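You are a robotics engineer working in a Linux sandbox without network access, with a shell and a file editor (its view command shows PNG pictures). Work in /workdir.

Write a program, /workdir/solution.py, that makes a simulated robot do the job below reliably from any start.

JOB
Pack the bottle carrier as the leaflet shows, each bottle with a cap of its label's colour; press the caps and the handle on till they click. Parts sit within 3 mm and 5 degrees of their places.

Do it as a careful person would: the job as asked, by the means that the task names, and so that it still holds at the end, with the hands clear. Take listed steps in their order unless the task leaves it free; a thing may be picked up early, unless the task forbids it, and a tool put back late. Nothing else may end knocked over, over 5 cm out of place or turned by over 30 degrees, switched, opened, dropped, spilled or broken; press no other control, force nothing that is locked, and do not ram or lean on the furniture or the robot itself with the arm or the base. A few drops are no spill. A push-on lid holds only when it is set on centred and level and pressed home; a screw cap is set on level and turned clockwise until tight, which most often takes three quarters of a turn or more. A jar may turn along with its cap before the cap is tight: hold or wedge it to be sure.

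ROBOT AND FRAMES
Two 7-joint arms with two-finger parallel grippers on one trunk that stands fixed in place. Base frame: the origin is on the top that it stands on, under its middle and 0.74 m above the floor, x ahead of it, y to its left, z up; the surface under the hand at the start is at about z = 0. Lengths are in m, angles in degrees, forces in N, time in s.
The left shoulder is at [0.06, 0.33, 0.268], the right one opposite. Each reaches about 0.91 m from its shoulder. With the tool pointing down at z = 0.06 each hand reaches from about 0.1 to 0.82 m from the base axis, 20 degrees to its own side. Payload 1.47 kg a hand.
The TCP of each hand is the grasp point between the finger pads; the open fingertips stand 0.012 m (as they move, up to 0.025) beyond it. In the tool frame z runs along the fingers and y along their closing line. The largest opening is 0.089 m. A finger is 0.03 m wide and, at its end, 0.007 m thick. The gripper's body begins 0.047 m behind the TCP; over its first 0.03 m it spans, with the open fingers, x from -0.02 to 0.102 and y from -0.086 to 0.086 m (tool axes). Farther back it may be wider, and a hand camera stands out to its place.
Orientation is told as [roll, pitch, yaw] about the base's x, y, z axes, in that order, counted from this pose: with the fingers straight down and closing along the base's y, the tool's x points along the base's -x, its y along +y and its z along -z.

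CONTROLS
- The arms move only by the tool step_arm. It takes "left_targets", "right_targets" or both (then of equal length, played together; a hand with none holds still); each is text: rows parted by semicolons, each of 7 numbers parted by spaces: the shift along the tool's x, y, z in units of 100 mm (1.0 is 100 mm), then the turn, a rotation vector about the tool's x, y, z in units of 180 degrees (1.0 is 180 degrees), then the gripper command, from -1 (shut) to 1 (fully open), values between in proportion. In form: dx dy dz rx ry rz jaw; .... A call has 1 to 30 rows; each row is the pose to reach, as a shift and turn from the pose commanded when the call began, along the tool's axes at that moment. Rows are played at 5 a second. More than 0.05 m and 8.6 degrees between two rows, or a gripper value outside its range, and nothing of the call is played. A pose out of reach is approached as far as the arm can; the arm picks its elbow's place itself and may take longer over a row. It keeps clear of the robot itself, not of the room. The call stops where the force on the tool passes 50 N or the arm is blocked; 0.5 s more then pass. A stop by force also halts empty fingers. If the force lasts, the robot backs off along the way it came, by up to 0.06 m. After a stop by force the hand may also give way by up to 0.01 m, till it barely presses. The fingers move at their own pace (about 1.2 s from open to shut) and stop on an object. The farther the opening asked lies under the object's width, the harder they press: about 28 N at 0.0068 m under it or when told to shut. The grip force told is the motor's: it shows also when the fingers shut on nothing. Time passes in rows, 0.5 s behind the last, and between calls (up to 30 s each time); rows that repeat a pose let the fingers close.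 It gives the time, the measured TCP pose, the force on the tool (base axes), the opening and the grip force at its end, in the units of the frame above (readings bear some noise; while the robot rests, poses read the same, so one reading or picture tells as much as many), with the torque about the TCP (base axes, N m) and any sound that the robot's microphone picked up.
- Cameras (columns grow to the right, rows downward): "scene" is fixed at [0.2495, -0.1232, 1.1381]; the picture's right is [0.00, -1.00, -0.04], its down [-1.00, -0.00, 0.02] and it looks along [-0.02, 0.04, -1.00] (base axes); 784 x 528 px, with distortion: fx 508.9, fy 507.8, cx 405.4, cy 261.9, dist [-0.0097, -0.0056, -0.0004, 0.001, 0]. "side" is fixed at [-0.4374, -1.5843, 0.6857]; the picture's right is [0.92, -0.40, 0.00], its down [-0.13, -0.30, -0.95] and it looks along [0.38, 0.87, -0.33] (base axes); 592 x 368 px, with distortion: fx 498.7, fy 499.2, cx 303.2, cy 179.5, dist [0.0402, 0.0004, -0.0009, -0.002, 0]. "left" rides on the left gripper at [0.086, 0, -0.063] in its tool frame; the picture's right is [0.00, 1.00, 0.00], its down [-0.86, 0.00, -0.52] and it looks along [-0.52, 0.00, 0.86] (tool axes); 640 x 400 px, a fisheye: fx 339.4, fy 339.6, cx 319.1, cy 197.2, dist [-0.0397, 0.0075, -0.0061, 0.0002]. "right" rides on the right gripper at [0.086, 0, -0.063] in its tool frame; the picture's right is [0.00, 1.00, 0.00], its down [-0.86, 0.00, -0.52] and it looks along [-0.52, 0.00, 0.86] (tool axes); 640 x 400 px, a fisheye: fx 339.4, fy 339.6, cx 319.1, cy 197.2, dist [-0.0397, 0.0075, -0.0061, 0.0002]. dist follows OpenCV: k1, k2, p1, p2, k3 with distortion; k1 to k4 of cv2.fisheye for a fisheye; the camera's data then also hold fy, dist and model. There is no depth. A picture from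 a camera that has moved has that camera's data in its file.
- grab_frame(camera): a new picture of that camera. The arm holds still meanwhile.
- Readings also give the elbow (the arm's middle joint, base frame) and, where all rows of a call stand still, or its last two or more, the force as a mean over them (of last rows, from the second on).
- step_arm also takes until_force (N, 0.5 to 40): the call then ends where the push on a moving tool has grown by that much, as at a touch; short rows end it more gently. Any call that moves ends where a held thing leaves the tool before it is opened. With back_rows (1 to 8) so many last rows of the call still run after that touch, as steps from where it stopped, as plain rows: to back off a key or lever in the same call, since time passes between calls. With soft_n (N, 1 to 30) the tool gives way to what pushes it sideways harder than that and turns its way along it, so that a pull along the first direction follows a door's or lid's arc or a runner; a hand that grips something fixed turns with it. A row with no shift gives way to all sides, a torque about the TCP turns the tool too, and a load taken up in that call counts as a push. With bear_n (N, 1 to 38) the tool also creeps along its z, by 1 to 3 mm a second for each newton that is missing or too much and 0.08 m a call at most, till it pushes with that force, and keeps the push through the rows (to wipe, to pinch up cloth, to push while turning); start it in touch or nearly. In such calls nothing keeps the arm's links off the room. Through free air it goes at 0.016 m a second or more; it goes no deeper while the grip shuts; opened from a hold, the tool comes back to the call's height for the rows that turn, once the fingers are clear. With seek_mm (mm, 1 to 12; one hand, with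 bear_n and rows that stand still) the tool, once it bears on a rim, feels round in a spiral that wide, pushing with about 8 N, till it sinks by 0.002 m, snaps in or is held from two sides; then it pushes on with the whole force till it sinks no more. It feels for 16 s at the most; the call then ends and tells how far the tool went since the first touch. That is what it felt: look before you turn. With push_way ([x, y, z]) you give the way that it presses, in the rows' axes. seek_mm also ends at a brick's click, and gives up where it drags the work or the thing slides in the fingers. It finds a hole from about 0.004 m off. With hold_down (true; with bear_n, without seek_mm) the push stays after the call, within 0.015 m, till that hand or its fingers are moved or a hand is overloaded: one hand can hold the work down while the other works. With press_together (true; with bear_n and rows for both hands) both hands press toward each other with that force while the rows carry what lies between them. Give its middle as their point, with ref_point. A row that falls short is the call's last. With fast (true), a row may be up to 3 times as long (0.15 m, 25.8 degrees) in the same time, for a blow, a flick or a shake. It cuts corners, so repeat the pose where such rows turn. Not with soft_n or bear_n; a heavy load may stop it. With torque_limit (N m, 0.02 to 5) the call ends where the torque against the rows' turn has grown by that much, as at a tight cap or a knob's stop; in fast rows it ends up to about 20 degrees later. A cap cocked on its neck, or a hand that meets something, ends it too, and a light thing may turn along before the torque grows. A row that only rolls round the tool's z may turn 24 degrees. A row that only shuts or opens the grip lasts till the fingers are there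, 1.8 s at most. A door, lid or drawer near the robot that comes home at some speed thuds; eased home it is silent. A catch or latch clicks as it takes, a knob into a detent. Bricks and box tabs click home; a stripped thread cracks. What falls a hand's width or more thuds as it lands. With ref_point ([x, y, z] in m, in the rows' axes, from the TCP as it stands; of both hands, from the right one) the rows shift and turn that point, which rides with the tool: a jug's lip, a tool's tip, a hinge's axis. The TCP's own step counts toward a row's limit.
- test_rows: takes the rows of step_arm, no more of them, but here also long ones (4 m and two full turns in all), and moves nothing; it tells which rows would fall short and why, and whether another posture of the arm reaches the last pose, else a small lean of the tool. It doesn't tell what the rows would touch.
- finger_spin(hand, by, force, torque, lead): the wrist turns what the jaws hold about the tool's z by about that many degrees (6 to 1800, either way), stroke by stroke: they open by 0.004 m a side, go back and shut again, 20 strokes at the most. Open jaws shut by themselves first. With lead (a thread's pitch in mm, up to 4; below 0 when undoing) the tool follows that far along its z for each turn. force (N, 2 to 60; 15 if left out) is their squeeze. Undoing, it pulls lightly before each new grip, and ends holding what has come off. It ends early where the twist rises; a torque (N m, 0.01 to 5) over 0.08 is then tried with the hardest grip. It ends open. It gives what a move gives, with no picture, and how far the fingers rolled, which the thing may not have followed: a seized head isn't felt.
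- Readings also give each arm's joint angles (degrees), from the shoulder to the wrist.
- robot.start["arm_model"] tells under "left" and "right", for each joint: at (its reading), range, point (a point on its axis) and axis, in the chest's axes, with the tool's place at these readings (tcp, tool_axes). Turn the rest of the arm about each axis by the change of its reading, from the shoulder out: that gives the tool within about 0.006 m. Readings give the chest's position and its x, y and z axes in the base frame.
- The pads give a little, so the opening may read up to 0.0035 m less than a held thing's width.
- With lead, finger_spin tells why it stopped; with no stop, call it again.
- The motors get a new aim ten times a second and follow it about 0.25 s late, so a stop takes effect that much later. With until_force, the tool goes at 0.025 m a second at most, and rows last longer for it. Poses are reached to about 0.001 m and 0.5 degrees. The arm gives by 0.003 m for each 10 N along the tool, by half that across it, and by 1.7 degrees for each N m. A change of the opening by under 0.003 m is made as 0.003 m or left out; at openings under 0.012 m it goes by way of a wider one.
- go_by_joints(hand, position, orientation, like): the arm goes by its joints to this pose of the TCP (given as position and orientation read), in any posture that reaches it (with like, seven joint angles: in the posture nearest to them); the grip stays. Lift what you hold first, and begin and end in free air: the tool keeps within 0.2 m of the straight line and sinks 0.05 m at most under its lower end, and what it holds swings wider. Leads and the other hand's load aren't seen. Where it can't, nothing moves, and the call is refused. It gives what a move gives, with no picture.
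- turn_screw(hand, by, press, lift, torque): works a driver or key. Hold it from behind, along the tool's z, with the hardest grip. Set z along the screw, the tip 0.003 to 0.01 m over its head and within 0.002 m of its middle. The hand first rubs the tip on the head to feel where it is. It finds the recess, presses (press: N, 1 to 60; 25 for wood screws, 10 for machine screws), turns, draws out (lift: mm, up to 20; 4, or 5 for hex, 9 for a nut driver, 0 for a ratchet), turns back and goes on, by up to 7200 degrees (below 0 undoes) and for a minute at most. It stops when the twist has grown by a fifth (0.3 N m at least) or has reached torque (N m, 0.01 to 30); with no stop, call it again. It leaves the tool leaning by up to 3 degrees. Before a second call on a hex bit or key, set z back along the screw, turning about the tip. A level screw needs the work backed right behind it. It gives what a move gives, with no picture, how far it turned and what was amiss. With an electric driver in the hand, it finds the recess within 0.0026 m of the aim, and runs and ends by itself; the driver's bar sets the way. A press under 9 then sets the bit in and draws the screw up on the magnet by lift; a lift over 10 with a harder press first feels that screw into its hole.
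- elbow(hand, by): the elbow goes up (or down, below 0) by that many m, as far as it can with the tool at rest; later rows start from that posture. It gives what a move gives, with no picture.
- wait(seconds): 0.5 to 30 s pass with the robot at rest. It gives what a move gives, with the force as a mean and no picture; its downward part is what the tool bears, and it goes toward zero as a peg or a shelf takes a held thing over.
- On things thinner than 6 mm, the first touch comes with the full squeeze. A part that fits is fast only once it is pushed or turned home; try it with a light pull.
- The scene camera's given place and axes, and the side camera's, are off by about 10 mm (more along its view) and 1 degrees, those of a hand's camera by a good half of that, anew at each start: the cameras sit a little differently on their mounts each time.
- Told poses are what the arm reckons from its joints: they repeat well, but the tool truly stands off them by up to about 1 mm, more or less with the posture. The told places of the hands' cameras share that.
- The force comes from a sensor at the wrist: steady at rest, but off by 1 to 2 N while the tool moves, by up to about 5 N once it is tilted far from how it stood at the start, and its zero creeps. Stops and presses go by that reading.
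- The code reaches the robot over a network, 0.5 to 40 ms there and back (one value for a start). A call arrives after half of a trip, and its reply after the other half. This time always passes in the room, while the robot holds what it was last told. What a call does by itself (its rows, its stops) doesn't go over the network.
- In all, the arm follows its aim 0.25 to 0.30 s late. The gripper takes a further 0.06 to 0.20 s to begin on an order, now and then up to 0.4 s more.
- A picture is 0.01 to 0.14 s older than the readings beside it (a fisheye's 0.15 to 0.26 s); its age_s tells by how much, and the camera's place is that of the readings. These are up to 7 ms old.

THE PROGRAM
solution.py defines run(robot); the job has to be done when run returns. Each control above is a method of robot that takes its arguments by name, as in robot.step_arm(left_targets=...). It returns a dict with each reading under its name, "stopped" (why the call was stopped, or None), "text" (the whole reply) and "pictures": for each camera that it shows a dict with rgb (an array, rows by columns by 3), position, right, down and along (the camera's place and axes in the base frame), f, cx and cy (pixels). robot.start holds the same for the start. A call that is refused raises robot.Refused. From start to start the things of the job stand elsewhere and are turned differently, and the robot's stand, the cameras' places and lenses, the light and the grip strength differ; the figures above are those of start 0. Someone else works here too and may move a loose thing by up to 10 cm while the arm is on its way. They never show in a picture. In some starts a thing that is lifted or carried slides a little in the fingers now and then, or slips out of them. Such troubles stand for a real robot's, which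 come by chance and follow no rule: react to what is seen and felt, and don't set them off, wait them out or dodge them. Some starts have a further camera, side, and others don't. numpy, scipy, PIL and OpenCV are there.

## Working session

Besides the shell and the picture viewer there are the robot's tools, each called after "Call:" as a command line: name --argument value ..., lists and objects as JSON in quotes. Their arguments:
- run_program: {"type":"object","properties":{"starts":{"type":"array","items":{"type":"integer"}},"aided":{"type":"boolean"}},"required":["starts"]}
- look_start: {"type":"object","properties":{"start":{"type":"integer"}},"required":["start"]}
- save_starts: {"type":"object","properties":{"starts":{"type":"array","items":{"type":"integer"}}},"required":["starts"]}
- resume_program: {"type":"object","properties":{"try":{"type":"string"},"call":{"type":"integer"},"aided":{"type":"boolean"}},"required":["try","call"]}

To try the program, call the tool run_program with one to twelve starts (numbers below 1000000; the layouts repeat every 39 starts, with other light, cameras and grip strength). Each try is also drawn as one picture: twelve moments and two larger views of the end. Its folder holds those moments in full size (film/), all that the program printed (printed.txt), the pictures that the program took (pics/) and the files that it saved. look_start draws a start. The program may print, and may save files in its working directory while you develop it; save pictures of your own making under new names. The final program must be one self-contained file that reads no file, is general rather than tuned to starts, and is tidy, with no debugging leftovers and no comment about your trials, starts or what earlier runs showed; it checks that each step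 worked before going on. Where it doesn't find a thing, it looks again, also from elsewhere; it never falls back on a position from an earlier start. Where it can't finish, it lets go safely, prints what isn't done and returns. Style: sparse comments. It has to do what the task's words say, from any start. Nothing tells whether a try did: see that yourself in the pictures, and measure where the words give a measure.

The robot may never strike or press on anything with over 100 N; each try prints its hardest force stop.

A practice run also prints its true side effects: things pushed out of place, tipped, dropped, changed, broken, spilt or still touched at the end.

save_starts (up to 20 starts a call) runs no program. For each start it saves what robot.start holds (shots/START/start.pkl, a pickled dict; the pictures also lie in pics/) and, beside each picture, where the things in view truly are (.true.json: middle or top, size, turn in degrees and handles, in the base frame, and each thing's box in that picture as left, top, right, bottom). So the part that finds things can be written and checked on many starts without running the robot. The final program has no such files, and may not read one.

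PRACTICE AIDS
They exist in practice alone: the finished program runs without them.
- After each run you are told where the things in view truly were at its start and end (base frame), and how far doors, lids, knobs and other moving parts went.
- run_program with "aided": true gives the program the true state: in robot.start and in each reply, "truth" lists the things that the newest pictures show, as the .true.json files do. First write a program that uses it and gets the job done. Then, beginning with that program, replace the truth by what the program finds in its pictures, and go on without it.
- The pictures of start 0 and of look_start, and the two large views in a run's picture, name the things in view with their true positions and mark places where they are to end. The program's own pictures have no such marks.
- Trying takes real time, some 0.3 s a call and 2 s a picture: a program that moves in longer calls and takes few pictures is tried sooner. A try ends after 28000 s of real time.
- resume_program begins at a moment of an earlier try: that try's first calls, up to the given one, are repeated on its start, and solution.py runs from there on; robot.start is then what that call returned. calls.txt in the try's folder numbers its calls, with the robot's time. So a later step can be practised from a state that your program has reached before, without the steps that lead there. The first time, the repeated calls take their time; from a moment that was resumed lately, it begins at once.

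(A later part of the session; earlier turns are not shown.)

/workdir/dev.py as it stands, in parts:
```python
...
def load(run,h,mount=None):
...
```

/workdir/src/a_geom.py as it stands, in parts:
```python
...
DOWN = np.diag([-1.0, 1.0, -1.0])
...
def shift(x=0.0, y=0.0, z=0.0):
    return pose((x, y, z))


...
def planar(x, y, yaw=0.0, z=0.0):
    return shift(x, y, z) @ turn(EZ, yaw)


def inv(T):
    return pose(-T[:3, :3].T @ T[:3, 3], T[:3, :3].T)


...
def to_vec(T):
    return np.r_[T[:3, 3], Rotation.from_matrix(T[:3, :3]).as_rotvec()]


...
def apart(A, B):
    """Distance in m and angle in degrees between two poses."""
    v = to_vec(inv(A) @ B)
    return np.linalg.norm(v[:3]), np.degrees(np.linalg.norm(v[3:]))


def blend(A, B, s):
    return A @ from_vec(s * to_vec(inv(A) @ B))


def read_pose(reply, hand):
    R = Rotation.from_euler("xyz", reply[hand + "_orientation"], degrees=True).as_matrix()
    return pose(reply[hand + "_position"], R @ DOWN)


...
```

View /workdir/v/a.png

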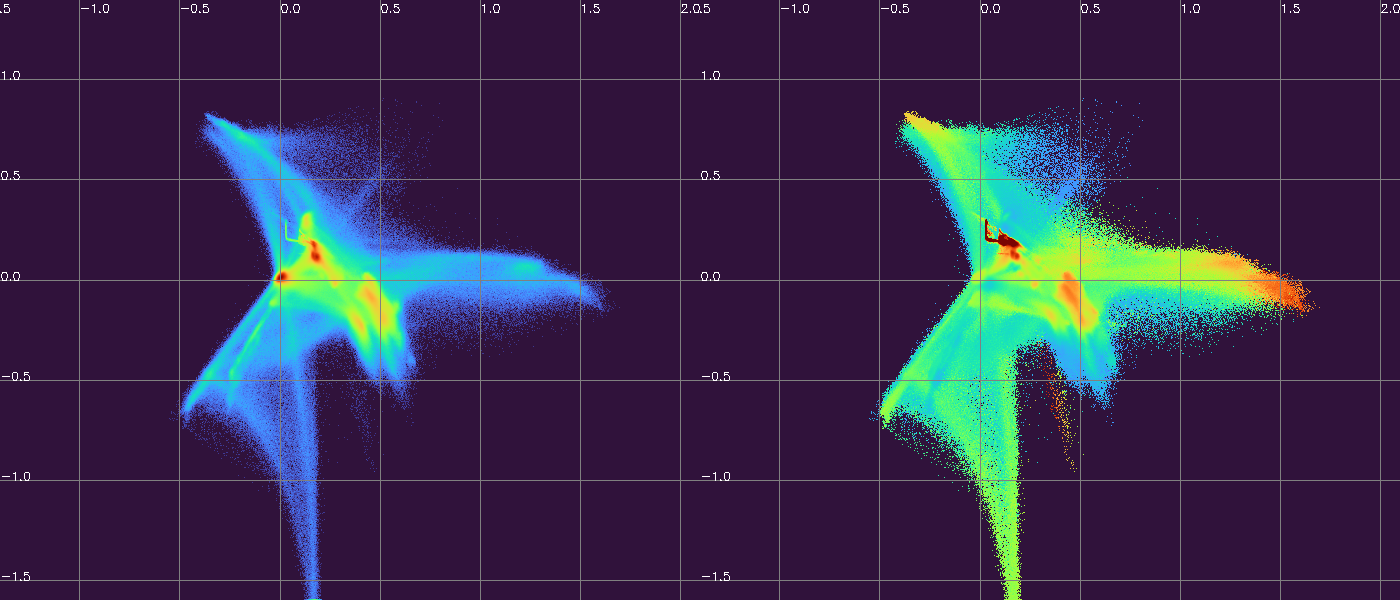

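```bash
cd /workdir; ls; ls src runs; cat src/a_geom.py; cat src/b_vision.py
```

```text
ba0.py
cam.py
dev.py
ex1.py
ex2.py
ex3.py
ex4.py
exbase.py
m13.npy
m13.pkl
mont.py
pics
rect.py
runs
shots
solution.py
src
start0
t1.pkl
t1.py
t2.py
t3.py
t4.py
t5.py
v
runs:
003_start13
004_start13
005_start13
006_start13

src:
a_geom.py
b_vision.py
"""Packs the bottle carrier: dividers, bottles, caps and handle, in the leaflet's order."""
import itertools

import cv2
import numpy as np
from scipy.spatial.transform import Rotation

HANDS = ("left", "right")
DOWN = np.diag([-1.0, 1.0, -1.0])
EX, EY, EZ = np.eye(3)


# ---------------------------------------------------------------- poses

def unit(v):
    return v / (np.linalg.norm(v, axis=-1, keepdims=True) + 1e-12)


def pose(p=(0, 0, 0), R=None):
    T = np.eye(4)
    T[:3, 3] = p
    if R is not None:
        T[:3, :3] = R
    return T


def shift(x=0.0, y=0.0, z=0.0):
    return pose((x, y, z))


def turn(axis, degrees):
    return pose(R=Rotation.from_rotvec(np.radians(degrees) * np.asarray(axis)).as_matrix())


def planar(x, y, yaw=0.0, z=0.0):
    return shift(x, y, z) @ turn(EZ, yaw)


def inv(T):
    return pose(-T[:3, :3].T @ T[:3, 3], T[:3, :3].T)


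def apply(T, P):
    return np.asarray(P, float) @ T[:3, :3].T + T[:3, 3]


def to_vec(T):
    return np.r_[T[:3, 3], Rotation.from_matrix(T[:3, :3]).as_rotvec()]


def from_vec(v):
    return pose(v[:3], Rotation.from_rotvec(v[3:]).as_matrix())


def yaw_of(T):
    return np.degrees(np.arctan2(T[1, 0], T[0, 0]))


def apart(A, B):
    """Distance in m and angle in degrees between two poses."""
    v = to_vec(inv(A) @ B)
    return np.linalg.norm(v[:3]), np.degrees(np.linalg.norm(v[3:]))


def blend(A, B, s):
    return A @ from_vec(s * to_vec(inv(A) @ B))


def read_pose(reply, hand):
    R = Rotation.from_euler("xyz", reply[hand + "_orientation"], degrees=True).as_matrix()
    return pose(reply[hand + "_position"], R @ DOWN)


# ---------------------------------------------------------------- solids

class Box:
    def __init__(self, x, y, z, skin, bevel=0.0):
        lo, hi = np.sort([x, y, z], axis=1).T
        self.mid, self.half = (lo + hi) / 2, (hi - lo) / 2
        self.skin, self.bevel = skin, bevel

    def depth(self, eye, rays):
        """How far along each ray it is hit."""
        k = 1 / np.where(np.abs(rays) < 1e-9, 1e-9, rays)
        mid, half = (self.mid - eye) * k, np.abs(self.half * k)
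        near, far = (mid - half).max(-1), (mid + half).min(-1)
        return np.where((near < far) & (near > 0), near, np.inf)

    def distance(self, P):
        d = np.abs(P - self.mid) - self.half
        return np.linalg.norm(np.maximum(d, 0), axis=-1) + np.minimum(d.max(-1), 0)

    def outline(self, eye, step):
        """Points of the silhouette, with its tangents and outward normals."""
        out, core, rel = [], self.half - self.bevel, eye - self.mid
        for a, b, c in ((0, 1, 2), (1, 2, 0), (2, 0, 1)):
            for sb, sc in itertools.product((-1, 1), repeat=2):
                if (sb * rel[b] > core[b]) == (sc * rel[c] > core[c]):
                    continue
                n = max(1, int(2 * core[a] / step))
                P = np.zeros((n, 3))
                P[:, a] = (np.arange(n) + 0.5 - n / 2) * 2 * core[a] / n
                P[:, b], P[:, c] = sb * core[b], sc * core[c]
                T = np.tile(np.eye(3)[a], (n, 1))
                N = unit(np.cross(T, P - rel))
                N *= np.sign(sb * N[:, b] + sc * N[:, c])[:, None]
                out.append(np.stack([self.mid + P + self.bevel * N, T, N]))
        return np.concatenate(out, 1) if out else np.zeros((3, 0, 3))


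class Rod:
    """An upright cylinder."""

    def __init__(self, r, z, skin, bevel=0.0, x=0.0):
        self.mid = np.array([x, 0, (z[0] + z[1]) / 2])
        self.half = np.array([r, r, abs(z[1] - z[0]) / 2])
        self.skin, self.bevel = skin, bevel

    def depth(self, eye, rays):
        e = eye - self.mid
        a = (rays[..., :2] ** 2).sum(-1) + 1e-12
        b = rays[..., :2] @ e[:2] / a
        disc = b * b - (e[:2] @ e[:2] - self.half[0] ** 2) / a
        root = np.sqrt(np.maximum(disc, 0))
        k = 1 / np.where(np.abs(rays[..., 2]) < 1e-9, 1e-9, rays[..., 2])
        near = np.maximum(-b - root, -e[2] * k - np.abs(self.half[2] * k))
        far = np.minimum(-b + root, -e[2] * k + np.abs(self.half[2] * k))
        return np.where((disc > 0) & (near < far) & (near > 0), near, np.inf)

    def distance(self, P):
        Q = P - self.mid
        side = np.hypot(Q[..., 0], Q[..., 1]) - self.half[0]
        end = np.abs(Q[..., 2]) - self.half[2]
        return np.hypot(np.maximum(side, 0), np.maximum(end, 0)) + np.minimum(np.maximum(side, end), 0)

    def outline(self, eye, step):
        r, h, rel = self.half[0] - self.bevel, self.half[2] - self.bevel, eye - self.mid
        a = np.linspace(0, 2 * np.pi, max(12, int(2 * np.pi * r / step)), endpoint=False)
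        out_way = np.stack([np.cos(a), np.sin(a), 0 * a], 1)
        rows = []
        for s in (-1, 1):
            U = out_way[(out_way @ rel > r) != (s * rel[2] > h)]
            rows.append((r * U + s * h * EZ, np.cross(EZ, U), U + s * EZ))
        away = np.hypot(rel[0], rel[1])
        if away > r:
            n = max(1, int(2 * h / step))
            for s in (-1, 1):
                b = np.arctan2(rel[1], rel[0]) + s * np.arccos(r / away)
                U = np.tile([np.cos(b), np.sin(b), 0], (n, 1))
                rows.append((r * U + np.outer((np.arange(n) + 0.5 - n / 2) * 2 * h / n, EZ), U * 0 + EZ, U))
        P, T, U = (np.concatenate(v) for v in zip(*rows))
        N = unit(np.cross(T, P - rel))
        N *= np.sign((N * U).sum(1))[:, None]
        return np.stack([self.mid + P + self.bevel * N, T, N])


class Ring(Rod):
    """A round mark on a level face."""

    def __init__(self, r, z, skin, x=0.0):
        super().__init__(r, (z, z + 1e-5), skin, 0.0, x)

    def outline(self, eye, step):
        a = np.linspace(0, 2 * np.pi, max(16, int(2 * np.pi * self.half[0] / step)), endpoint=False)
        U = np.stack([np.cos(a), np.sin(a), 0 * a], 1)
        P, T = self.mid + self.half[0] * U, np.cross(EZ, U)
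        N = unit(np.cross(T, P - eye))
        return np.stack([P, T, N * np.sign((N * U).sum(1))[:, None]])


# ---------------------------------------------------------------- cameras

LENS = pose((0.0859, 0.0, -0.0638), np.array([[0, -0.8557, -0.5175], [1, 0, 0], [0, -0.5175, 0.8557]]))


class Guess:
    """A pose that is being estimated, with what is known about it beforehand."""

    def __init__(self, T, spread):
        self.T = T.copy()
        self.expect(spread)

    def expect(self, spread):
        """Spread in m and degrees along the pose's own axes; zero fixes an axis."""
        s = np.r_[spread[:3], np.radians(spread[3:])]
        self.prior, self.info = self.T.copy(), np.diag(1 / np.maximum(s, 1e-7) ** 2)


class Shot:
    """One picture. Its camera stands at base @ error @ lens @ mount."""

    def __init__(self, pic, mount, hand=None, gap=0.0):
        self.rgb = np.asarray(pic["rgb"], np.float32)[..., :3]
        self.f = np.array([pic["f"], pic.get("fy", pic["f"])])
        self.c = np.array([pic["cx"], pic["cy"]])
        self.k = np.r_[np.asarray(pic.get("dist", []), float), np.zeros(5)][:5]
        self.fisheye = pic.get("model") == "fisheye"
        u, _, v = np.linalg.svd(np.stack([pic["right"], pic["down"], pic["along"]], 1))
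        self.hand, self.gap, self.mount = hand, gap, mount
        self.lens = LENS if hand else np.eye(4)
        self.base = pose(pic["position"], u @ v) @ inv(self.lens)
        self.error = Guess(np.eye(4), (0.0005,) * 3 + (0.1,) * 3 if hand else (0,) * 6)
        self.size = np.array(self.rgb.shape[1::-1])

    @property
    def tool(self):
        return self.base @ self.error.T

    @property
    def camera(self):
        return self.tool @ self.lens @ self.mount.T

    def pixel(self, X):
        """Pixels of points given in the camera's frame."""
        k = self.k
        if self.fisheye:
            r = np.hypot(X[..., 0], X[..., 1]) + 1e-12
            t = np.minimum(np.arctan2(r, X[..., 2]), 1.45)
            q = t * t
            m = X[..., :2] * (t * (1 + q * (k[0] + q * (k[1] + q * (k[2] + q * k[3])))) / r)[..., None]
        else:
            m = X[..., :2] / np.maximum(X[..., 2:], 1e-3)
            q = np.minimum((m * m).sum(-1, keepdims=True), 2.0)
            m = m * (1 + q * (k[0] + q * (k[1] + q * k[4])) + 2 * (m @ k[[3, 2]])[..., None]) + q * k[[3, 2]]
        return m * self.f + self.c

    def project(self, P):
        return self.pixel(apply(inv(self.camera), P))

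    def rays(self, uv):
        """Directions of pixels in the base frame."""
        m = (np.asarray(uv, float) - self.c) / self.f
        d = np.linalg.norm(m, axis=-1, keepdims=True) + 1e-12
        t, k = d.copy(), self.k
        for _ in range(6):
            q = t * t
            t = d / (1 + q * (k[0] + q * (k[1] + (q * (k[2] + q * k[3]) if self.fisheye else 0))))
        t = t if self.fisheye else np.arctan(t)
        return np.concatenate([m / d * np.sin(t), np.cos(t)], -1) @ self.camera[:3, :3].T

    def on_plane(self, uv, z):
        d, eye = self.rays(uv), self.camera[:3, 3]
        return eye + d * (z - eye[2]) / np.minimum(d[..., 2:], -1e-3)

    def inside(self, uv, margin=0):
        ok = ((uv > margin) & (uv < self.size - 1 - margin)).all(-1)
        return ok & (np.linalg.norm((uv - self.c) / self.f, axis=-1) < 1.0) if self.fisheye else ok


def sample(image, uv):
    """Bilinear samples at uv of any shape."""
    flat = uv.reshape(-1, 2).astype(np.float32)
    n = len(flat)
    flat = np.r_[flat, np.zeros((-n % 1024 + 1024 * (n == 0), 2), np.float32)].reshape(-1, 1024, 2)
    out = cv2.remap(image, flat, None, cv2.INTER_LINEAR, borderMode=cv2.BORDER_REPLICATE)
    return out.reshape((-1,) + image.shape[2:])[:n].reshape(uv.shape[:-1] + image.shape[2:])
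```

```bash
cd /workdir; cat dev.py; cat exbase.py; cat t1.py; cat t5.py; cat mont.py
```

```text
import glob,pickle,sys,time
exec(''.join(open(f).read() for f in sorted(glob.glob('/workdir/src/[a-y]_*.py'))))
from mont import mont
def load(run,h,mount=None):
    L=pickle.load(open(glob.glob(f'/workdir/runs/{run}*/log.pkl')[0],'rb'));out=[];last=None;cmd=None
    mount=mount or Guess(np.eye(4),(0.006,)*3+(0.6,)*3)
    for n,k,r in L:
        if n=='grab_frame':
            if h in r['pictures']:
                s=Shot(r['pictures'][h],mount,h if h in HANDS else None,last.get(h+'_finger_gap',0));s.read=last;s.cmd=cmd;out.append(s)
        else:
            last=r
            if 'cmd' in r: cmd=pose(*r['cmd'])
    return out
def bgr(s,sc=1,gamma=0.75):
    im=(255*(s.rgb[...,::-1]/255)**gamma).astype(np.uint8)
    return cv2.resize(im,None,fx=sc,fy=sc,interpolation=cv2.INTER_CUBIC) if sc!=1 else im.copy()
def dots(im,uv,sc,col):
    for u in uv:
        if np.all(abs(u)<5000): cv2.circle(im,tuple(np.round(((u+0.5)*sc-0.5)*16).astype(int)),12,col,-1,cv2.LINE_AA,4)
np.set_printoptions(suppress=True,precision=2,linewidth=200)
def rect(s,O,A,B,ar,br,res=0.00025,step=0.01,gamma=0.7):
    a=np.arange(ar[0],ar[1],res);b=np.arange(br[1],br[0],-res)
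    P=np.array(O)+a[None,:,None]*np.array(A)+b[:,None,None]*np.array(B)
    uv=s.project(P).astype(np.float32)
    im=cv2.remap(bgr(s,1,gamma),uv[...,0],uv[...,1],cv2.INTER_CUBIC)
    if not step: return im
    ov=im.copy()
    for v in np.arange(np.ceil(ar[0]/step),ar[1]/step)*step:
        x=int(round((v-ar[0])/res));cv2.line(ov,(x,0),(x,im.shape[0]),(255,255,0),1);cv2.putText(im,'%d'%round(v*1e3),(x+1,10),0,0.35,(0,255,255))
    for v in np.arange(np.ceil(br[0]/step),br[1]/step)*step:
        y=int(round((br[1]-v)/res));cv2.line(ov,(0,y),(im.shape[1],y),(255,255,0),1);cv2.putText(im,'%d'%round(v*1e3),(0,y-1),0,0.35,(0,255,255))
    return cv2.addWeighted(im,0.75,ov,0.25,0)
import numpy as np, cv2, pickle, time
from scipy.spatial.transform import Rotation as Rot
R0=np.diag([-1.,1,-1])
def ori2R(o): return Rot.from_euler('xyz',o,degrees=True).as_matrix()@R0
def R2ori(R): return Rot.from_matrix(R@R0.T).as_euler('xyz',degrees=True)
def Rz(a): return Rot.from_euler('z',a,degrees=True).as_matrix()
def Ry(a): return Rot.from_euler('y',a,degrees=True).as_matrix()
def Rx(a): return Rot.from_euler('x',a,degrees=True).as_matrix()
class X:
    def __init__(s,robot):
        s.r=robot; s.last=robot.start; s.jaw={'left':1.,'right':1.}; s.log=[('start',None,robot.start)]
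    def call(s,name,**k):
        t=time.time()
        try: r=getattr(s.r,name)(**k)
        except s.r.Refused as e:
            print('REFUSED',name,e); return None
        s.log.append((name,k,r))
        if 'left_position' in r: s.last=r
        return r
    def pose(s,h): return np.array(s.last[h+'_position']),ori2R(s.last[h+'_orientation'])
    def rows(s,h,p,R,jaw,step=0.04,ang=8,hold=0):
        p0,Ra=s.pose(h); d=Ra.T@(np.array(p)-p0); w=Rot.from_matrix(Ra.T@R).as_rotvec()
        n=int(max(1,np.ceil(np.linalg.norm(d)/step),np.ceil(np.degrees(np.linalg.norm(w))/ang)))
        out=[list(d*10*i/n)+list(w/np.pi*i/n)+[jaw] for i in range(1,n+1)]
        return out+[out[-1]]*hold
    def move(s,h,p,R,jaw=None,step=0.04,hold=0,**k):
        if jaw is not None: s.jaw[h]=jaw
        while True:
            rows=s.rows(h,p,R,s.jaw[h],step,hold=hold)
            r=s.call('step_arm',**{h+'_targets':'; '.join(' '.join('%.5f'%v for v in q) for q in rows[:30])},**k)
            if len(rows)<=30 or r is None or r['stopped']: return r
    def save(s): pickle.dump(s.log,open('log.pkl','wb'))
from dev import *
from scipy.optimize import least_squares
def model(q):
    L,W,H,PW,PH,PT,pr,ph,bv=q
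    out=[Box((-L,L),(-W,W),(0,H),'pine',0.0005)]
    for s in (-1,1): out+=[Box((s*L,s*PT),(-PW,PW),(0,PH),'oak',bv),Rod(pr,(PH,ph),'pine',0.0008,x=s*0.086)]
    return out
q0=np.array([0.079,0.0545,0.072,0.013,0.166,0.093,0.004,0.178,0.0007])
def measure(s,T,parts,reach):
    eye=apply(inv(T),s.camera[:3,3]);C=inv(s.camera)@T
    ch=s.rgb@np.array([1,-0.85,0],np.float32)
    out=[]
    for i,p in enumerate(parts):
        P,Tn,N=p.outline(eye,0.002)
        d=np.linalg.norm(P-eye,axis=1,keepdims=True)
        ok=P[:,2]>0.012
        for o in parts: ok&=~np.isfinite(o.depth(eye,unit(P+N*d*0.008-eye)))
        uv=s.pixel(apply(C,P));t=unit(s.pixel(apply(C,P+Tn*1e-4))-uv);n=t[:,::-1]*[1,-1]
        n*=np.sign(((s.pixel(apply(C,P+N*1e-4))-uv)*n).sum(1))[:,None]
        ok&=s.inside(uv,8)
        k=np.arange(-reach-3,reach+3.01,0.5)
        prof=sum(sample(ch,uv[:,None]+k[None,:,None]*n[:,None]+a*t[:,None]) for a in (-1,0,1))/3
        g=-cv2.filter2D(prof,-1,np.array([[-1,-2,-3,-2,0,2,3,2,1]],np.float32)/8)
        j=g[:,5:-5].argmax(1)+5;r=np.arange(len(j));a,b,c=g[r,j-1],g[r,j],g[r,j+1]
        off=k[j]+0.25*np.clip((a-c)/np.minimum(a-2*b+c,-1e-6),-2,2);ok&=b>12
        out.append((ok,uv+off[:,None]*n,n,P,Tn))
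    return out
def resid(s,T,parts,M):
    eye=apply(inv(T),s.camera[:3,3]);C=inv(s.camera)@T;o=[]
    for p,(ok,q,n,P0,T0) in zip(parts,M):
        if not ok.any(): continue
        P,Tn,_=p.outline(eye,0.002)
        if not len(P): o.append(np.zeros(ok.sum()));continue
        j=(((P0[ok,None]-P[None])**2).sum(-1)+1e-5*(1-abs(T0[ok]@Tn.T))).argmin(1)
        uv=s.pixel(apply(C,P[j]));t=unit(s.pixel(apply(C,P[j]+Tn[j]*1e-4))-uv);m=t[:,::-1]*[1,-1];m*=np.sign((m*n[ok]).sum(1))[:,None]
        o.append(((uv-q[ok])*m).sum(1))
    return np.concatenate(o)
if __name__=='__main__':
    S=load('006','right');mount=S[0].mount
    U=[S[2],S[22]]+S[23:]+load('003','right',mount)[:7]
    T0=planar(0.279,-0.111,-97)
    free=[2,3,4,6,7,8,0]
    def setx(x):
        mount.T=from_vec(x[:6]);q=q0.copy();q[free]+=x[9:9+len(free)];return T0@planar(x[6],x[7],np.degrees(x[8])),model(q),q
    x=np.zeros(9+len(free))
    for reach,fs in [(14,4),(10,3),(6,1.5),(4,0.8),(3,0.6)]:
        T,parts,q=setx(x);M=[measure(s,T,parts,reach) for s in U]
        def f(y):
            T,parts,q=setx(y);return np.concatenate([resid(s,T,parts,m) for s,m in zip(U,M)]+[y[9:]/(0.0002 if reach>6 else 0.003)])
        x=least_squares(f,x,loss='cauchy',f_scale=fs,x_scale=0.001,diff_step=None,max_nfev=8).x
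        r=f(x);print(len(r),np.median(abs(r)).round(3),(x[:3]*1e3).round(2),np.degrees(x[3:6]).round(2),(x[6:9]*1e3).round(2),(setx(x)[2]*1e3).round(2))
    T,parts,q=setx(x);pickle.dump((mount.T,T,q),open('t1.pkl','wb'))
    ims=[]
    for s in [U[0],U[3],U[5],U[7]]:
        im=bgr(s,1.5)
        for ok,qq,n,P,_ in measure(s,T,parts,3): dots(im,s.project(apply(T,P[ok])),1.5,(0,0,255));dots(im,qq[ok],1.5,(255,255,0))
        ims.append(im)
    cv2.imwrite('v/a.png',mont(ims,2))
from dev import *
def table_colour(rgb):
    v=cv2.blur(rgb,(5,5))[::4,::4].reshape(-1,3)+1
    r,b=np.log(v[:,0]/v[:,1]),np.log(v[:,2]/v[:,1])
    ok=(r<-0.02)&(r>-0.55)&(b<0)&(b>-0.6)&(v[:,1]>45)
    c=np.array([np.median(r[ok]),np.median(b[ok])])
    for w in (0.1,0.06):
        m=ok&(np.hypot(r-c[0],b-c[1])<w);c=np.array([np.median(r[m]),np.median(b[m])])
    return c,np.median(v[m,1]),m.mean()
H=np.zeros((600,700));Ls=np.zeros((600,700));rows=[]
for k in range(40):
    st=pickle.load(open(f'shots/{k}/start.pkl','rb'))
    for cam in ('scene','left','right'):
        rgb=st['pictures'][cam]['rgb'].astype(np.float32);c,g,fr=table_colour(rgb);rows.append([*c,g,fr])
        v=cv2.GaussianBlur(rgb,(0,0),1).reshape(-1,3)+6
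        r,b=np.log(v[:,0]/v[:,1])-c[0],np.log(v[:,2]/v[:,1])-c[1];ok=v.max(1)>35
        i=np.clip(((1.4-b[ok])*200).astype(int),0,599);j=np.clip(((r[ok]+1.4)*200).astype(int),0,699)
        np.add.at(H,(i,j),1);np.add.at(Ls,(i,j),v[ok].max(1)/g)
rows=np.array(rows);print(np.percentile(rows,[0,5,50,95,100],axis=0))
im=cv2.applyColorMap((np.log1p(H)/np.log1p(H.max())*255).astype(np.uint8),cv2.COLORMAP_TURBO)
im2=cv2.applyColorMap(np.clip(Ls/(H+1e-6)*128,0,255).astype(np.uint8),cv2.COLORMAP_TURBO)
for m in (im,im2):
  for v in np.arange(-1.5,2.1,0.5):
    cv2.line(m,(int((v+1.4)*200),0),(int((v+1.4)*200),600),(128,128,128));cv2.line(m,(0,int((1.4-v)*200)),(700,int((1.4-v)*200)),(128,128,128))
    cv2.putText(m,'%.1f'%v,(int((v+1.4)*200),12),0,0.4,(255,255,255));cv2.putText(m,'%.1f'%v,(0,int((1.4-v)*200)),0,0.4,(255,255,255))
cv2.imwrite('v/a.png',np.hstack([im,im2]))
Ml,Mr=pickle.load(open('m13.pkl','rb'))
S=load('004','left');S[0].mount.T=Ml;R=load('003','right');R[0].mount.T=Mr
def col(name,s,P):
    c,g,_=table_colour(s.rgb);v=sample(cv2.blur(s.rgb,(3,3)),s.project(np.array([P])))[0];w=v/g/np.exp([c[0],0,c[1]]);v=v+6
    print(name,w.round(2),'r,b',np.round([np.log(v[0]/v[1])-c[0],np.log(v[2]/v[1])-c[1]],2))
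s=S[5]
for n,(x,y) in dict(red=(0.267,0.151),green=(0.365,0.121)).items():
    col(n+' label',s,[x-0.021,y,0.072]);col(n+' white',s,[x-0.021,y,0.042]);col(n+' liquid',s,[x-0.015,y,0.088]);col('neck',s,[x-0.0095,y,0.112]);col('cork',s,[x,y,0.125])
s=S[6];x,y=0.165,0.319;col('blue',s,[x-0.003,y-0.021,0.072]);col('blue liquid',s,[x-0.002,y-0.015,0.088])
col('gcap',S[7],[0.225,0.096,0.027]);col('gcap',S[5],[0.225,0.096,0.027]);col('gcap side',S[6],[0.217,0.104,0.012])
for s in (R[0],R[3],R[5]): col('bcap',s,[0.159,-0.189,0.027]);col('rcap',s,[0.242,-0.277,0.027]);col('rcap2',s,[0.088,-0.191,0.027])
col('handle',S[1],[0.437,0.278,0.016]);col('pine',R[5],[0.279,-0.111,0.006]);col('pine',R[5],[0.327,-0.117,0.05]);col('post',R[5],[0.2695,-0.189,0.13]);col('div',R[8],[0.375,-0.29,0.05]);col('div top',R[9],[0.416,-0.267,0.068]);col('paper',R[8],[0.5,-0.17,0.02])
col('finger',S[1],apply(S[1].tool,[0.015,0.047,-0.005]));col('pad',S[1],apply(S[1].tool,[0.0,0.0444,-0.005]))
import sys,cv2,numpy as np
def mont(ims,cols,scale=1.0):
    ims=[cv2.resize(i,None,fx=scale,fy=scale,interpolation=cv2.INTER_AREA if scale<1 else cv2.INTER_CUBIC) for i in ims]
    h=max(i.shape[0] for i in ims);w=max(i.shape[1] for i in ims)
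    rows=(len(ims)+cols-1)//cols
    out=np.zeros((rows*h,cols*w,3),np.uint8)
    for k,i in enumerate(ims):
        out[k//cols*h:k//cols*h+i.shape[0],k%cols*w:k%cols*w+i.shape[1]]=i
    return out
```

View /workdir/start0/pics/000_scene.png

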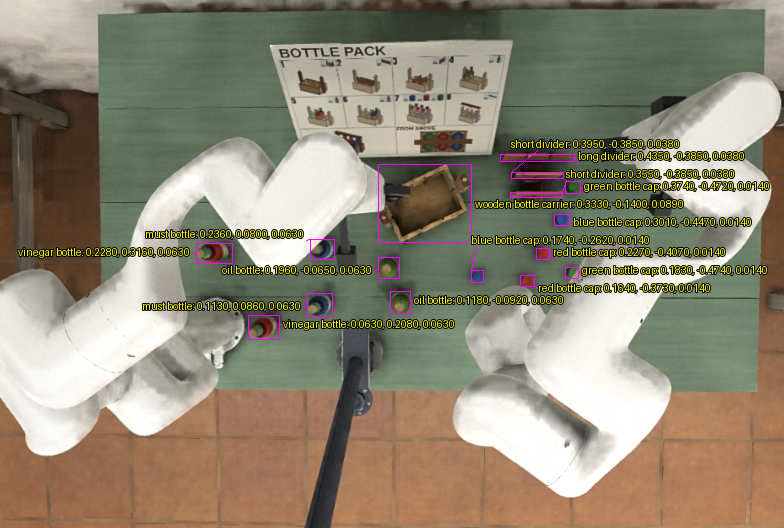

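```bash
cd /workdir; ls shots/13/pics shots/0/pics; cat shots/13/pics/000_scene.true.json | head -c 5000; python -c "
import pickle
s=pickle.load(open('shots/13/start.pkl','rb'))
for k,v in s.items():
    if k not in('pictures','text'): print(k,v)
print(s['text'])
"
```

```text
shots/0/pics:
000_left.json
000_left.png
000_left.true.json
000_right.json
000_right.png
000_right.true.json
000_scene.json
000_scene.png
000_scene.true.json
000_side.json
000_side.png
000_side.true.json

shots/13/pics:
000_left.json
000_left.png
000_left.true.json
000_right.json
000_right.png
000_right.true.json
000_scene.json
000_scene.png
000_scene.true.json
000_side.json
000_side.png
000_side.true.json
{"time_s": 0.0, "things": [{"name": "wooden bottle carrier", "centre": [0.279, -0.111, 0.089], "size": [0.186, 0.109, 0.178], "yaw": -97.0, "tilt": 0, "foot_top_z": [0.0, 0.178], "box": [437, 282, 575, 377]}, {"name": "long divider", "centre": [0.456, -0.262, 0.038], "size": [0.147, 0.005, 0.06], "yaw": -83.0, "tilt": 0, "foot_top_z": [0.008, 0.068], "box": [508, 197, 590, 243]}, {"name": "short divider", "centre": [0.377, -0.272, 0.038], "size": [0.098, 0.005, 0.06], "yaw": -83.0, "tilt": 0, "foot_top_z": [0.008, 0.068], "box": [541, 238, 600, 276]}, {"name": "short divider", "centre": [0.416, -0.267, 0.038], "size": [0.098, 0.005, 0.06], "yaw": -83.0, "tilt": 0, "foot_top_z": [0.008, 0.068], "box": [530, 219, 589, 257]}, {"name": "oil bottle", "centre": [0.402, 0.033, 0.063], "size": [0.042, 0.042, 0.125], "yaw": 147.0, "tilt": 0, "foot_top_z": [0.0, 0.125], "box": [377, 254, 404, 304]}, {"name": "oil bottle", "centre": [0.365, 0.121, 0.063], "size": [0.042, 0.042, 0.125], "yaw": -161.0, "tilt": 0, "foot_top_z": [0.0, 0.125], "box": [328, 287, 357, 336]}, {"name": "vinegar bottle", "centre":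 [0.262, 0.224, 0.063], "size": [0.042, 0.042, 0.125], "yaw": -3.0, "tilt": 0, "foot_top_z": [0.0, 0.125], "box": [273, 366, 307, 412]}, {"name": "vinegar bottle", "centre": [0.267, 0.151, 0.063], "size": [0.042, 0.042, 0.125], "yaw": -83.0, "tilt": 0, "foot_top_z": [0.0, 0.125], "box": [321, 351, 352, 398]}, {"name": "must bottle", "centre": [0.165, 0.319, 0.063], "size": [0.042, 0.042, 0.125], "yaw": -21.0, "tilt": 0, "foot_top_z": [0.0, 0.125], "box": [217, 451, 256, 491]}, {"name": "must bottle", "centre": [0.236, 0.382, 0.063], "size": [0.042, 0.042, 0.125], "yaw": -105.0, "tilt": 0, "foot_top_z": [0.0, 0.125], "box": [163, 411, 207, 454]}, {"name": "green bottle cap", "centre": [0.196, 0.029, 0.014], "size": [0.024, 0.024, 0.027], "yaw": -19.0, "tilt": 0, "foot_top_z": [0.0, 0.027], "box": [418, 396, 434, 416]}, {"name": "green bottle cap", "centre": [0.225, 0.096, 0.014], "size": [0.024, 0.024, 0.027], "yaw": -103.0, "tilt": 0, "foot_top_z": [0.0, 0.027], "box": [370, 389, 386, 410]}, {"name": "red bottle cap", "centre": [0.088, -0.191, 0.014], "size": [0.024, 0.024, 0.027], "yaw": -109.0, "tilt": 0, "foot_top_z": [0.0, 0.027], "box": [575, 430, 595, 450]}, {"name": "red bottle cap", "centre": [0.242, -0.277, 0.014], "size": [0.024, 0.024, 0.027], "yaw": -89.0, "tilt": 0, "foot_top_z": [0.0, 0.027], "box": [590, 324, 610, 345]}, {"name": "blue bottle cap", "centre": [0.217, -0.44, 0.014], "size": [0.024, 0.024, 0.027], "yaw": 51.0, "tilt": 0, "foot_top_z": [0.0, 0.027]}, {"name": "blue bottle cap", "centre": [0.159, -0.189, 0.014], "size": [0.024, 0.024, 0.027], "yaw": 106.0, "tilt": 0, "foot_top_z": [0.0, 0.027], "box": [558, 385, 577, 405]}]}stopped None
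time 0.0
left_position [0.3781, 0.1017, 0.3351]
left_orientation [0.0, 0.0, 0.0]
left_wrist_force [0.0, 0.0, 0.0]
left_wrist_torque [0.0, 0.0, 0.0]
left_finger_gap 0.0887
left_finger_force 0.1
left_joint angles [51.5, -17.5, -13.3, 116.7, -4.0, 80.4, -140.6]
left_elbow [0.0449, 0.3681, 0.563]
right_position [0.5495, -0.3302, 0.3344]
right_orientation [0.0, 0.0, 0.0]
right_wrist_force [0.0, 0.0, 0.0]
right_wrist_torque [0.0, 0.0, 0.0]
right_finger_gap 0.0887
right_finger_force 0.1
right_joint angles [-64.0, 59.8, 112.8, 92.0, -57.2, 108.5, -140.3]
right_elbow [0.2101, -0.5269, 0.4328]
chest position [-0.0001, -0.0001, 0.2679]
chest axes [[1.0, 0.0, 0.0], [0.0, 1.0, 0.0], [0.0, 0.0, 1.0]]
arm_model {'left': {'at': [51.51, -17.49, -13.35, 116.68, -4.03, 80.38, -140.6], 'range': [[-175.0, 175.0], [-116.0, 118.0], [-175.0, 175.0], [-3.0, 181.0], [-175.0, 175.0], [-95.0, 178.0], [-175.0, 175.0]], 'point': [[0.06, 0.33, 0.0], [0.06, 0.33, 0.0], [0.0052, 0.3989, 0.2795], [0.045, 0.3683, 0.2948], [0.3193, 0.1499, 0.3139], [0.3193, 0.1499, 0.3139], [0.378, 0.1016, 0.2169]], 'axis': [[0.0, 0.0, -1.0], [0.7827, 0.6224, 0.0], [0.1871, -0.2353, -0.9538], [0.6245, 0.7779, -0.0694], [-0.7616, 0.6262, 0.1669], [0.6351, 0.7724, -0.0002], [0.0, 0.0002, 1.0]], 'slides': [False, False, False, False, False, False, False], 'tcp': [0.378, 0.1016, 0.0671], 'tool_axes': [[-1.0, 0.0006, 0.0], [0.0006, 1.0, -0.0002], [0.0, -0.0002, -1.0]]}, 'right': {'at': [-64.05, 59.84, 112.83, 91.98, -57.15, 108.54, -140.28], 'range': [[-175.0, 175.0], [-116.0, 118.0], [-175.0, 175.0], [-3.0, 181.0], [-175.0, 175.0], [-95.0, 178.0], [-175.0, 175.0]], 'point': [[0.06, -0.33, 0.0], [0.06, -0.33, 0.0], [0.1709, -0.5578, 0.1473], [0.2099, -0.5274, 0.1649], [0.4912, -0.3788, 0.3136], [0.4912, -0.3788, 0.3136], [0.5496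, -0.3303, 0.2166]], 'axis': [[0.0, 0.0, 1.0], [0.8992, 0.4376, 0.0], [0.3784, -0.7774, 0.5025], [-0.5516, 0.2466, 0.7968], [0.7299, 0.6051, 0.318], [-0.6384, 0.7697, 0.0006], [-0.0004, 0.0004, -1.0]], 'slides': [False, False, False, False, False, False, False], 'tcp': [0.5496, -0.3302, 0.0668], 'tool_axes': [[-1.0, 0.0008, 0.0005], [0.0008, 1.0, 0.0004], [-0.0004, 0.0004, -1.0]]}}
time: 0.0
left_position: [0.3781, 0.1017, 0.3351]
left_orientation: [0.0, 0.0, 0.0]
left_wrist_force: [0.0, 0.0, 0.0]
left_wrist_torque: [0.0, 0.0, 0.0]
left_finger_gap: 0.0887
left_finger_force: 0.1
left_joint angles: [51.5, -17.5, -13.3, 116.7, -4.0, 80.4, -140.6]
left_elbow: [0.0449, 0.3681, 0.563]
right_position: [0.5495, -0.3302, 0.3344]
right_orientation: [0.0, 0.0, 0.0]
right_wrist_force: [0.0, 0.0, 0.0]
right_wrist_torque: [0.0, 0.0, 0.0]
right_finger_gap: 0.0887
right_finger_force: 0.1
right_joint angles: [-64.0, 59.8, 112.8, 92.0, -57.2, 108.5, -140.3]
right_elbow: [0.2101, -0.5269, 0.4328]
chest position: [-0.0001, -0.0001, 0.2679]
chest axes: [[1.0, 0.0, 0.0], [0.0, 1.0, 0.0], [0.0, 0.0, 1.0]]
```

```bash
cd /workdir; cat > exb2.py <<'EOF'
import pickle
LOG=[]
class A:
    last=None
    def __init__(s,robot,name):
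        s.r=robot;s.n=name
        if A.last is None: A.last=robot.start;LOG.append(('start',None,robot.start))
        s.aim=s.pose;s.jaw=1.0
    @property
    def pose(s): return read_pose(A.last,s.n)
    @property
    def F(s): return np.array(A.last[s.n+'_wrist_force'])
    def call(s,name,**k):
        try: r=getattr(s.r,name)(**k)
        except s.r.Refused as e:
            print('REFUSED',name,e);return None
        LOG.append((name,k,r))
        if 'left_position' in r: A.last=r
        return r
    def show(s,tag):
        r=A.last;n=s.n
        extra=[l for l in r['text'].split('\n') if not l.startswith(('left','right','chest','time'))]
        print(len(LOG)-1,tag,'t',r['time'],'p',r[n+'_position'],r[n+'_orientation'],'F',r[n+'_wrist_force'],'M',r[n+'_wrist_torque'],'gap',r[n+'_finger_gap'],r[n+'_finger_force'],'|',r['stopped'],extra)
    def play(s,path,tag='',**k):
        for i in range(0,len(path),30):
            rows=[]
            for T in path[i:i+30]:
                v=to_vec(inv(s.aim)@T);rows.append(' '.join('%.5f'%x for x in [*v[:3]*10,*v[3:]/np.pi,s.jaw]))
            r=s.call('step_arm',**{s.n+'_targets':'; '.join(rows)},**k)
            if r is None: return r
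            s.aim=path[i:i+30][-1]
            if r['stopped'] or k.get('bear_n') or k.get('soft_n'):
                s.aim=s.pose;break
        if tag: s.show(tag)
        return r
    def go(s,T,tag='',step=0.045,hold=0,gap=None,**k):
        if gap is not None: s.jaw=float(np.clip(gap/0.0444-1,-1,1))
        d,a=apart(s.aim,T);n=int(max(1,np.ceil(d/step),np.ceil(a/8)))
        return s.play([blend(s.aim,T,i/n) for i in range(1,n+1)]+[T]*hold,tag,**k)
    def grip(s,gap,tag=''): return s.go(s.aim,tag,gap=gap)
    def pic(s,cam=None): return s.call('grab_frame',camera=cam or s.n)
def down(T): return T@pose(R=DOWN)
def save(): pickle.dump(LOG,open('log.pkl','wb'))
def truth(r,name): return [t for t in r['truth'] if t['name']==name]
EOF
cat > ex5.py <<'EOF'
def run(robot):
  try:
    R=A(robot,'right');L=A(robot,'left')
    C=planar(0.2792,-0.111,-97)
    L.go(down(planar(0.3,0.45,0,0.36)),'park')
    up=lambda T,z: pose([T[0,3],T[1,3],z],T[:3,:3])
    # long divider
    D=planar(0.456,-0.262,-83)
    off=0.039
    G=down(D@shift(-off,0,0.068+0.013))
    R.go(up(G,0.3),'above',gap=0.025)
    R.go(up(G,0.13),'near',hold=2);R.pic()
    R.go(G,'grasp',hold=1,step=0.02)
    R.grip(0,'shut');R.pic()
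    R.go(up(G,0.12),'pull',step=0.01,hold=2)
    R.go(up(G,0.28),'lift',hold=2);R.pic()
    P=down(C@shift(-off,0,0))
    R.go(up(P,0.28),'over',hold=2);R.pic()
    z0=0.072+0.073
    R.go(up(P,z0+0.006),'entry',hold=2);R.pic();R.pic('scene')
    R.go(up(P,z0-0.008),'in',step=0.002,until_force=4);R.pic()
    R.go(up(P,0.104),'in2',step=0.005,until_force=6);R.pic()
    R.grip(0.02,'open');R.pic()
    R.go(up(P,0.25),'up',hold=2);R.pic();R.pic('scene')
  finally: save()
EOF
cat src/a_geom.py exb2.py ex5.py > solution.py
```

```text
(no output)
```

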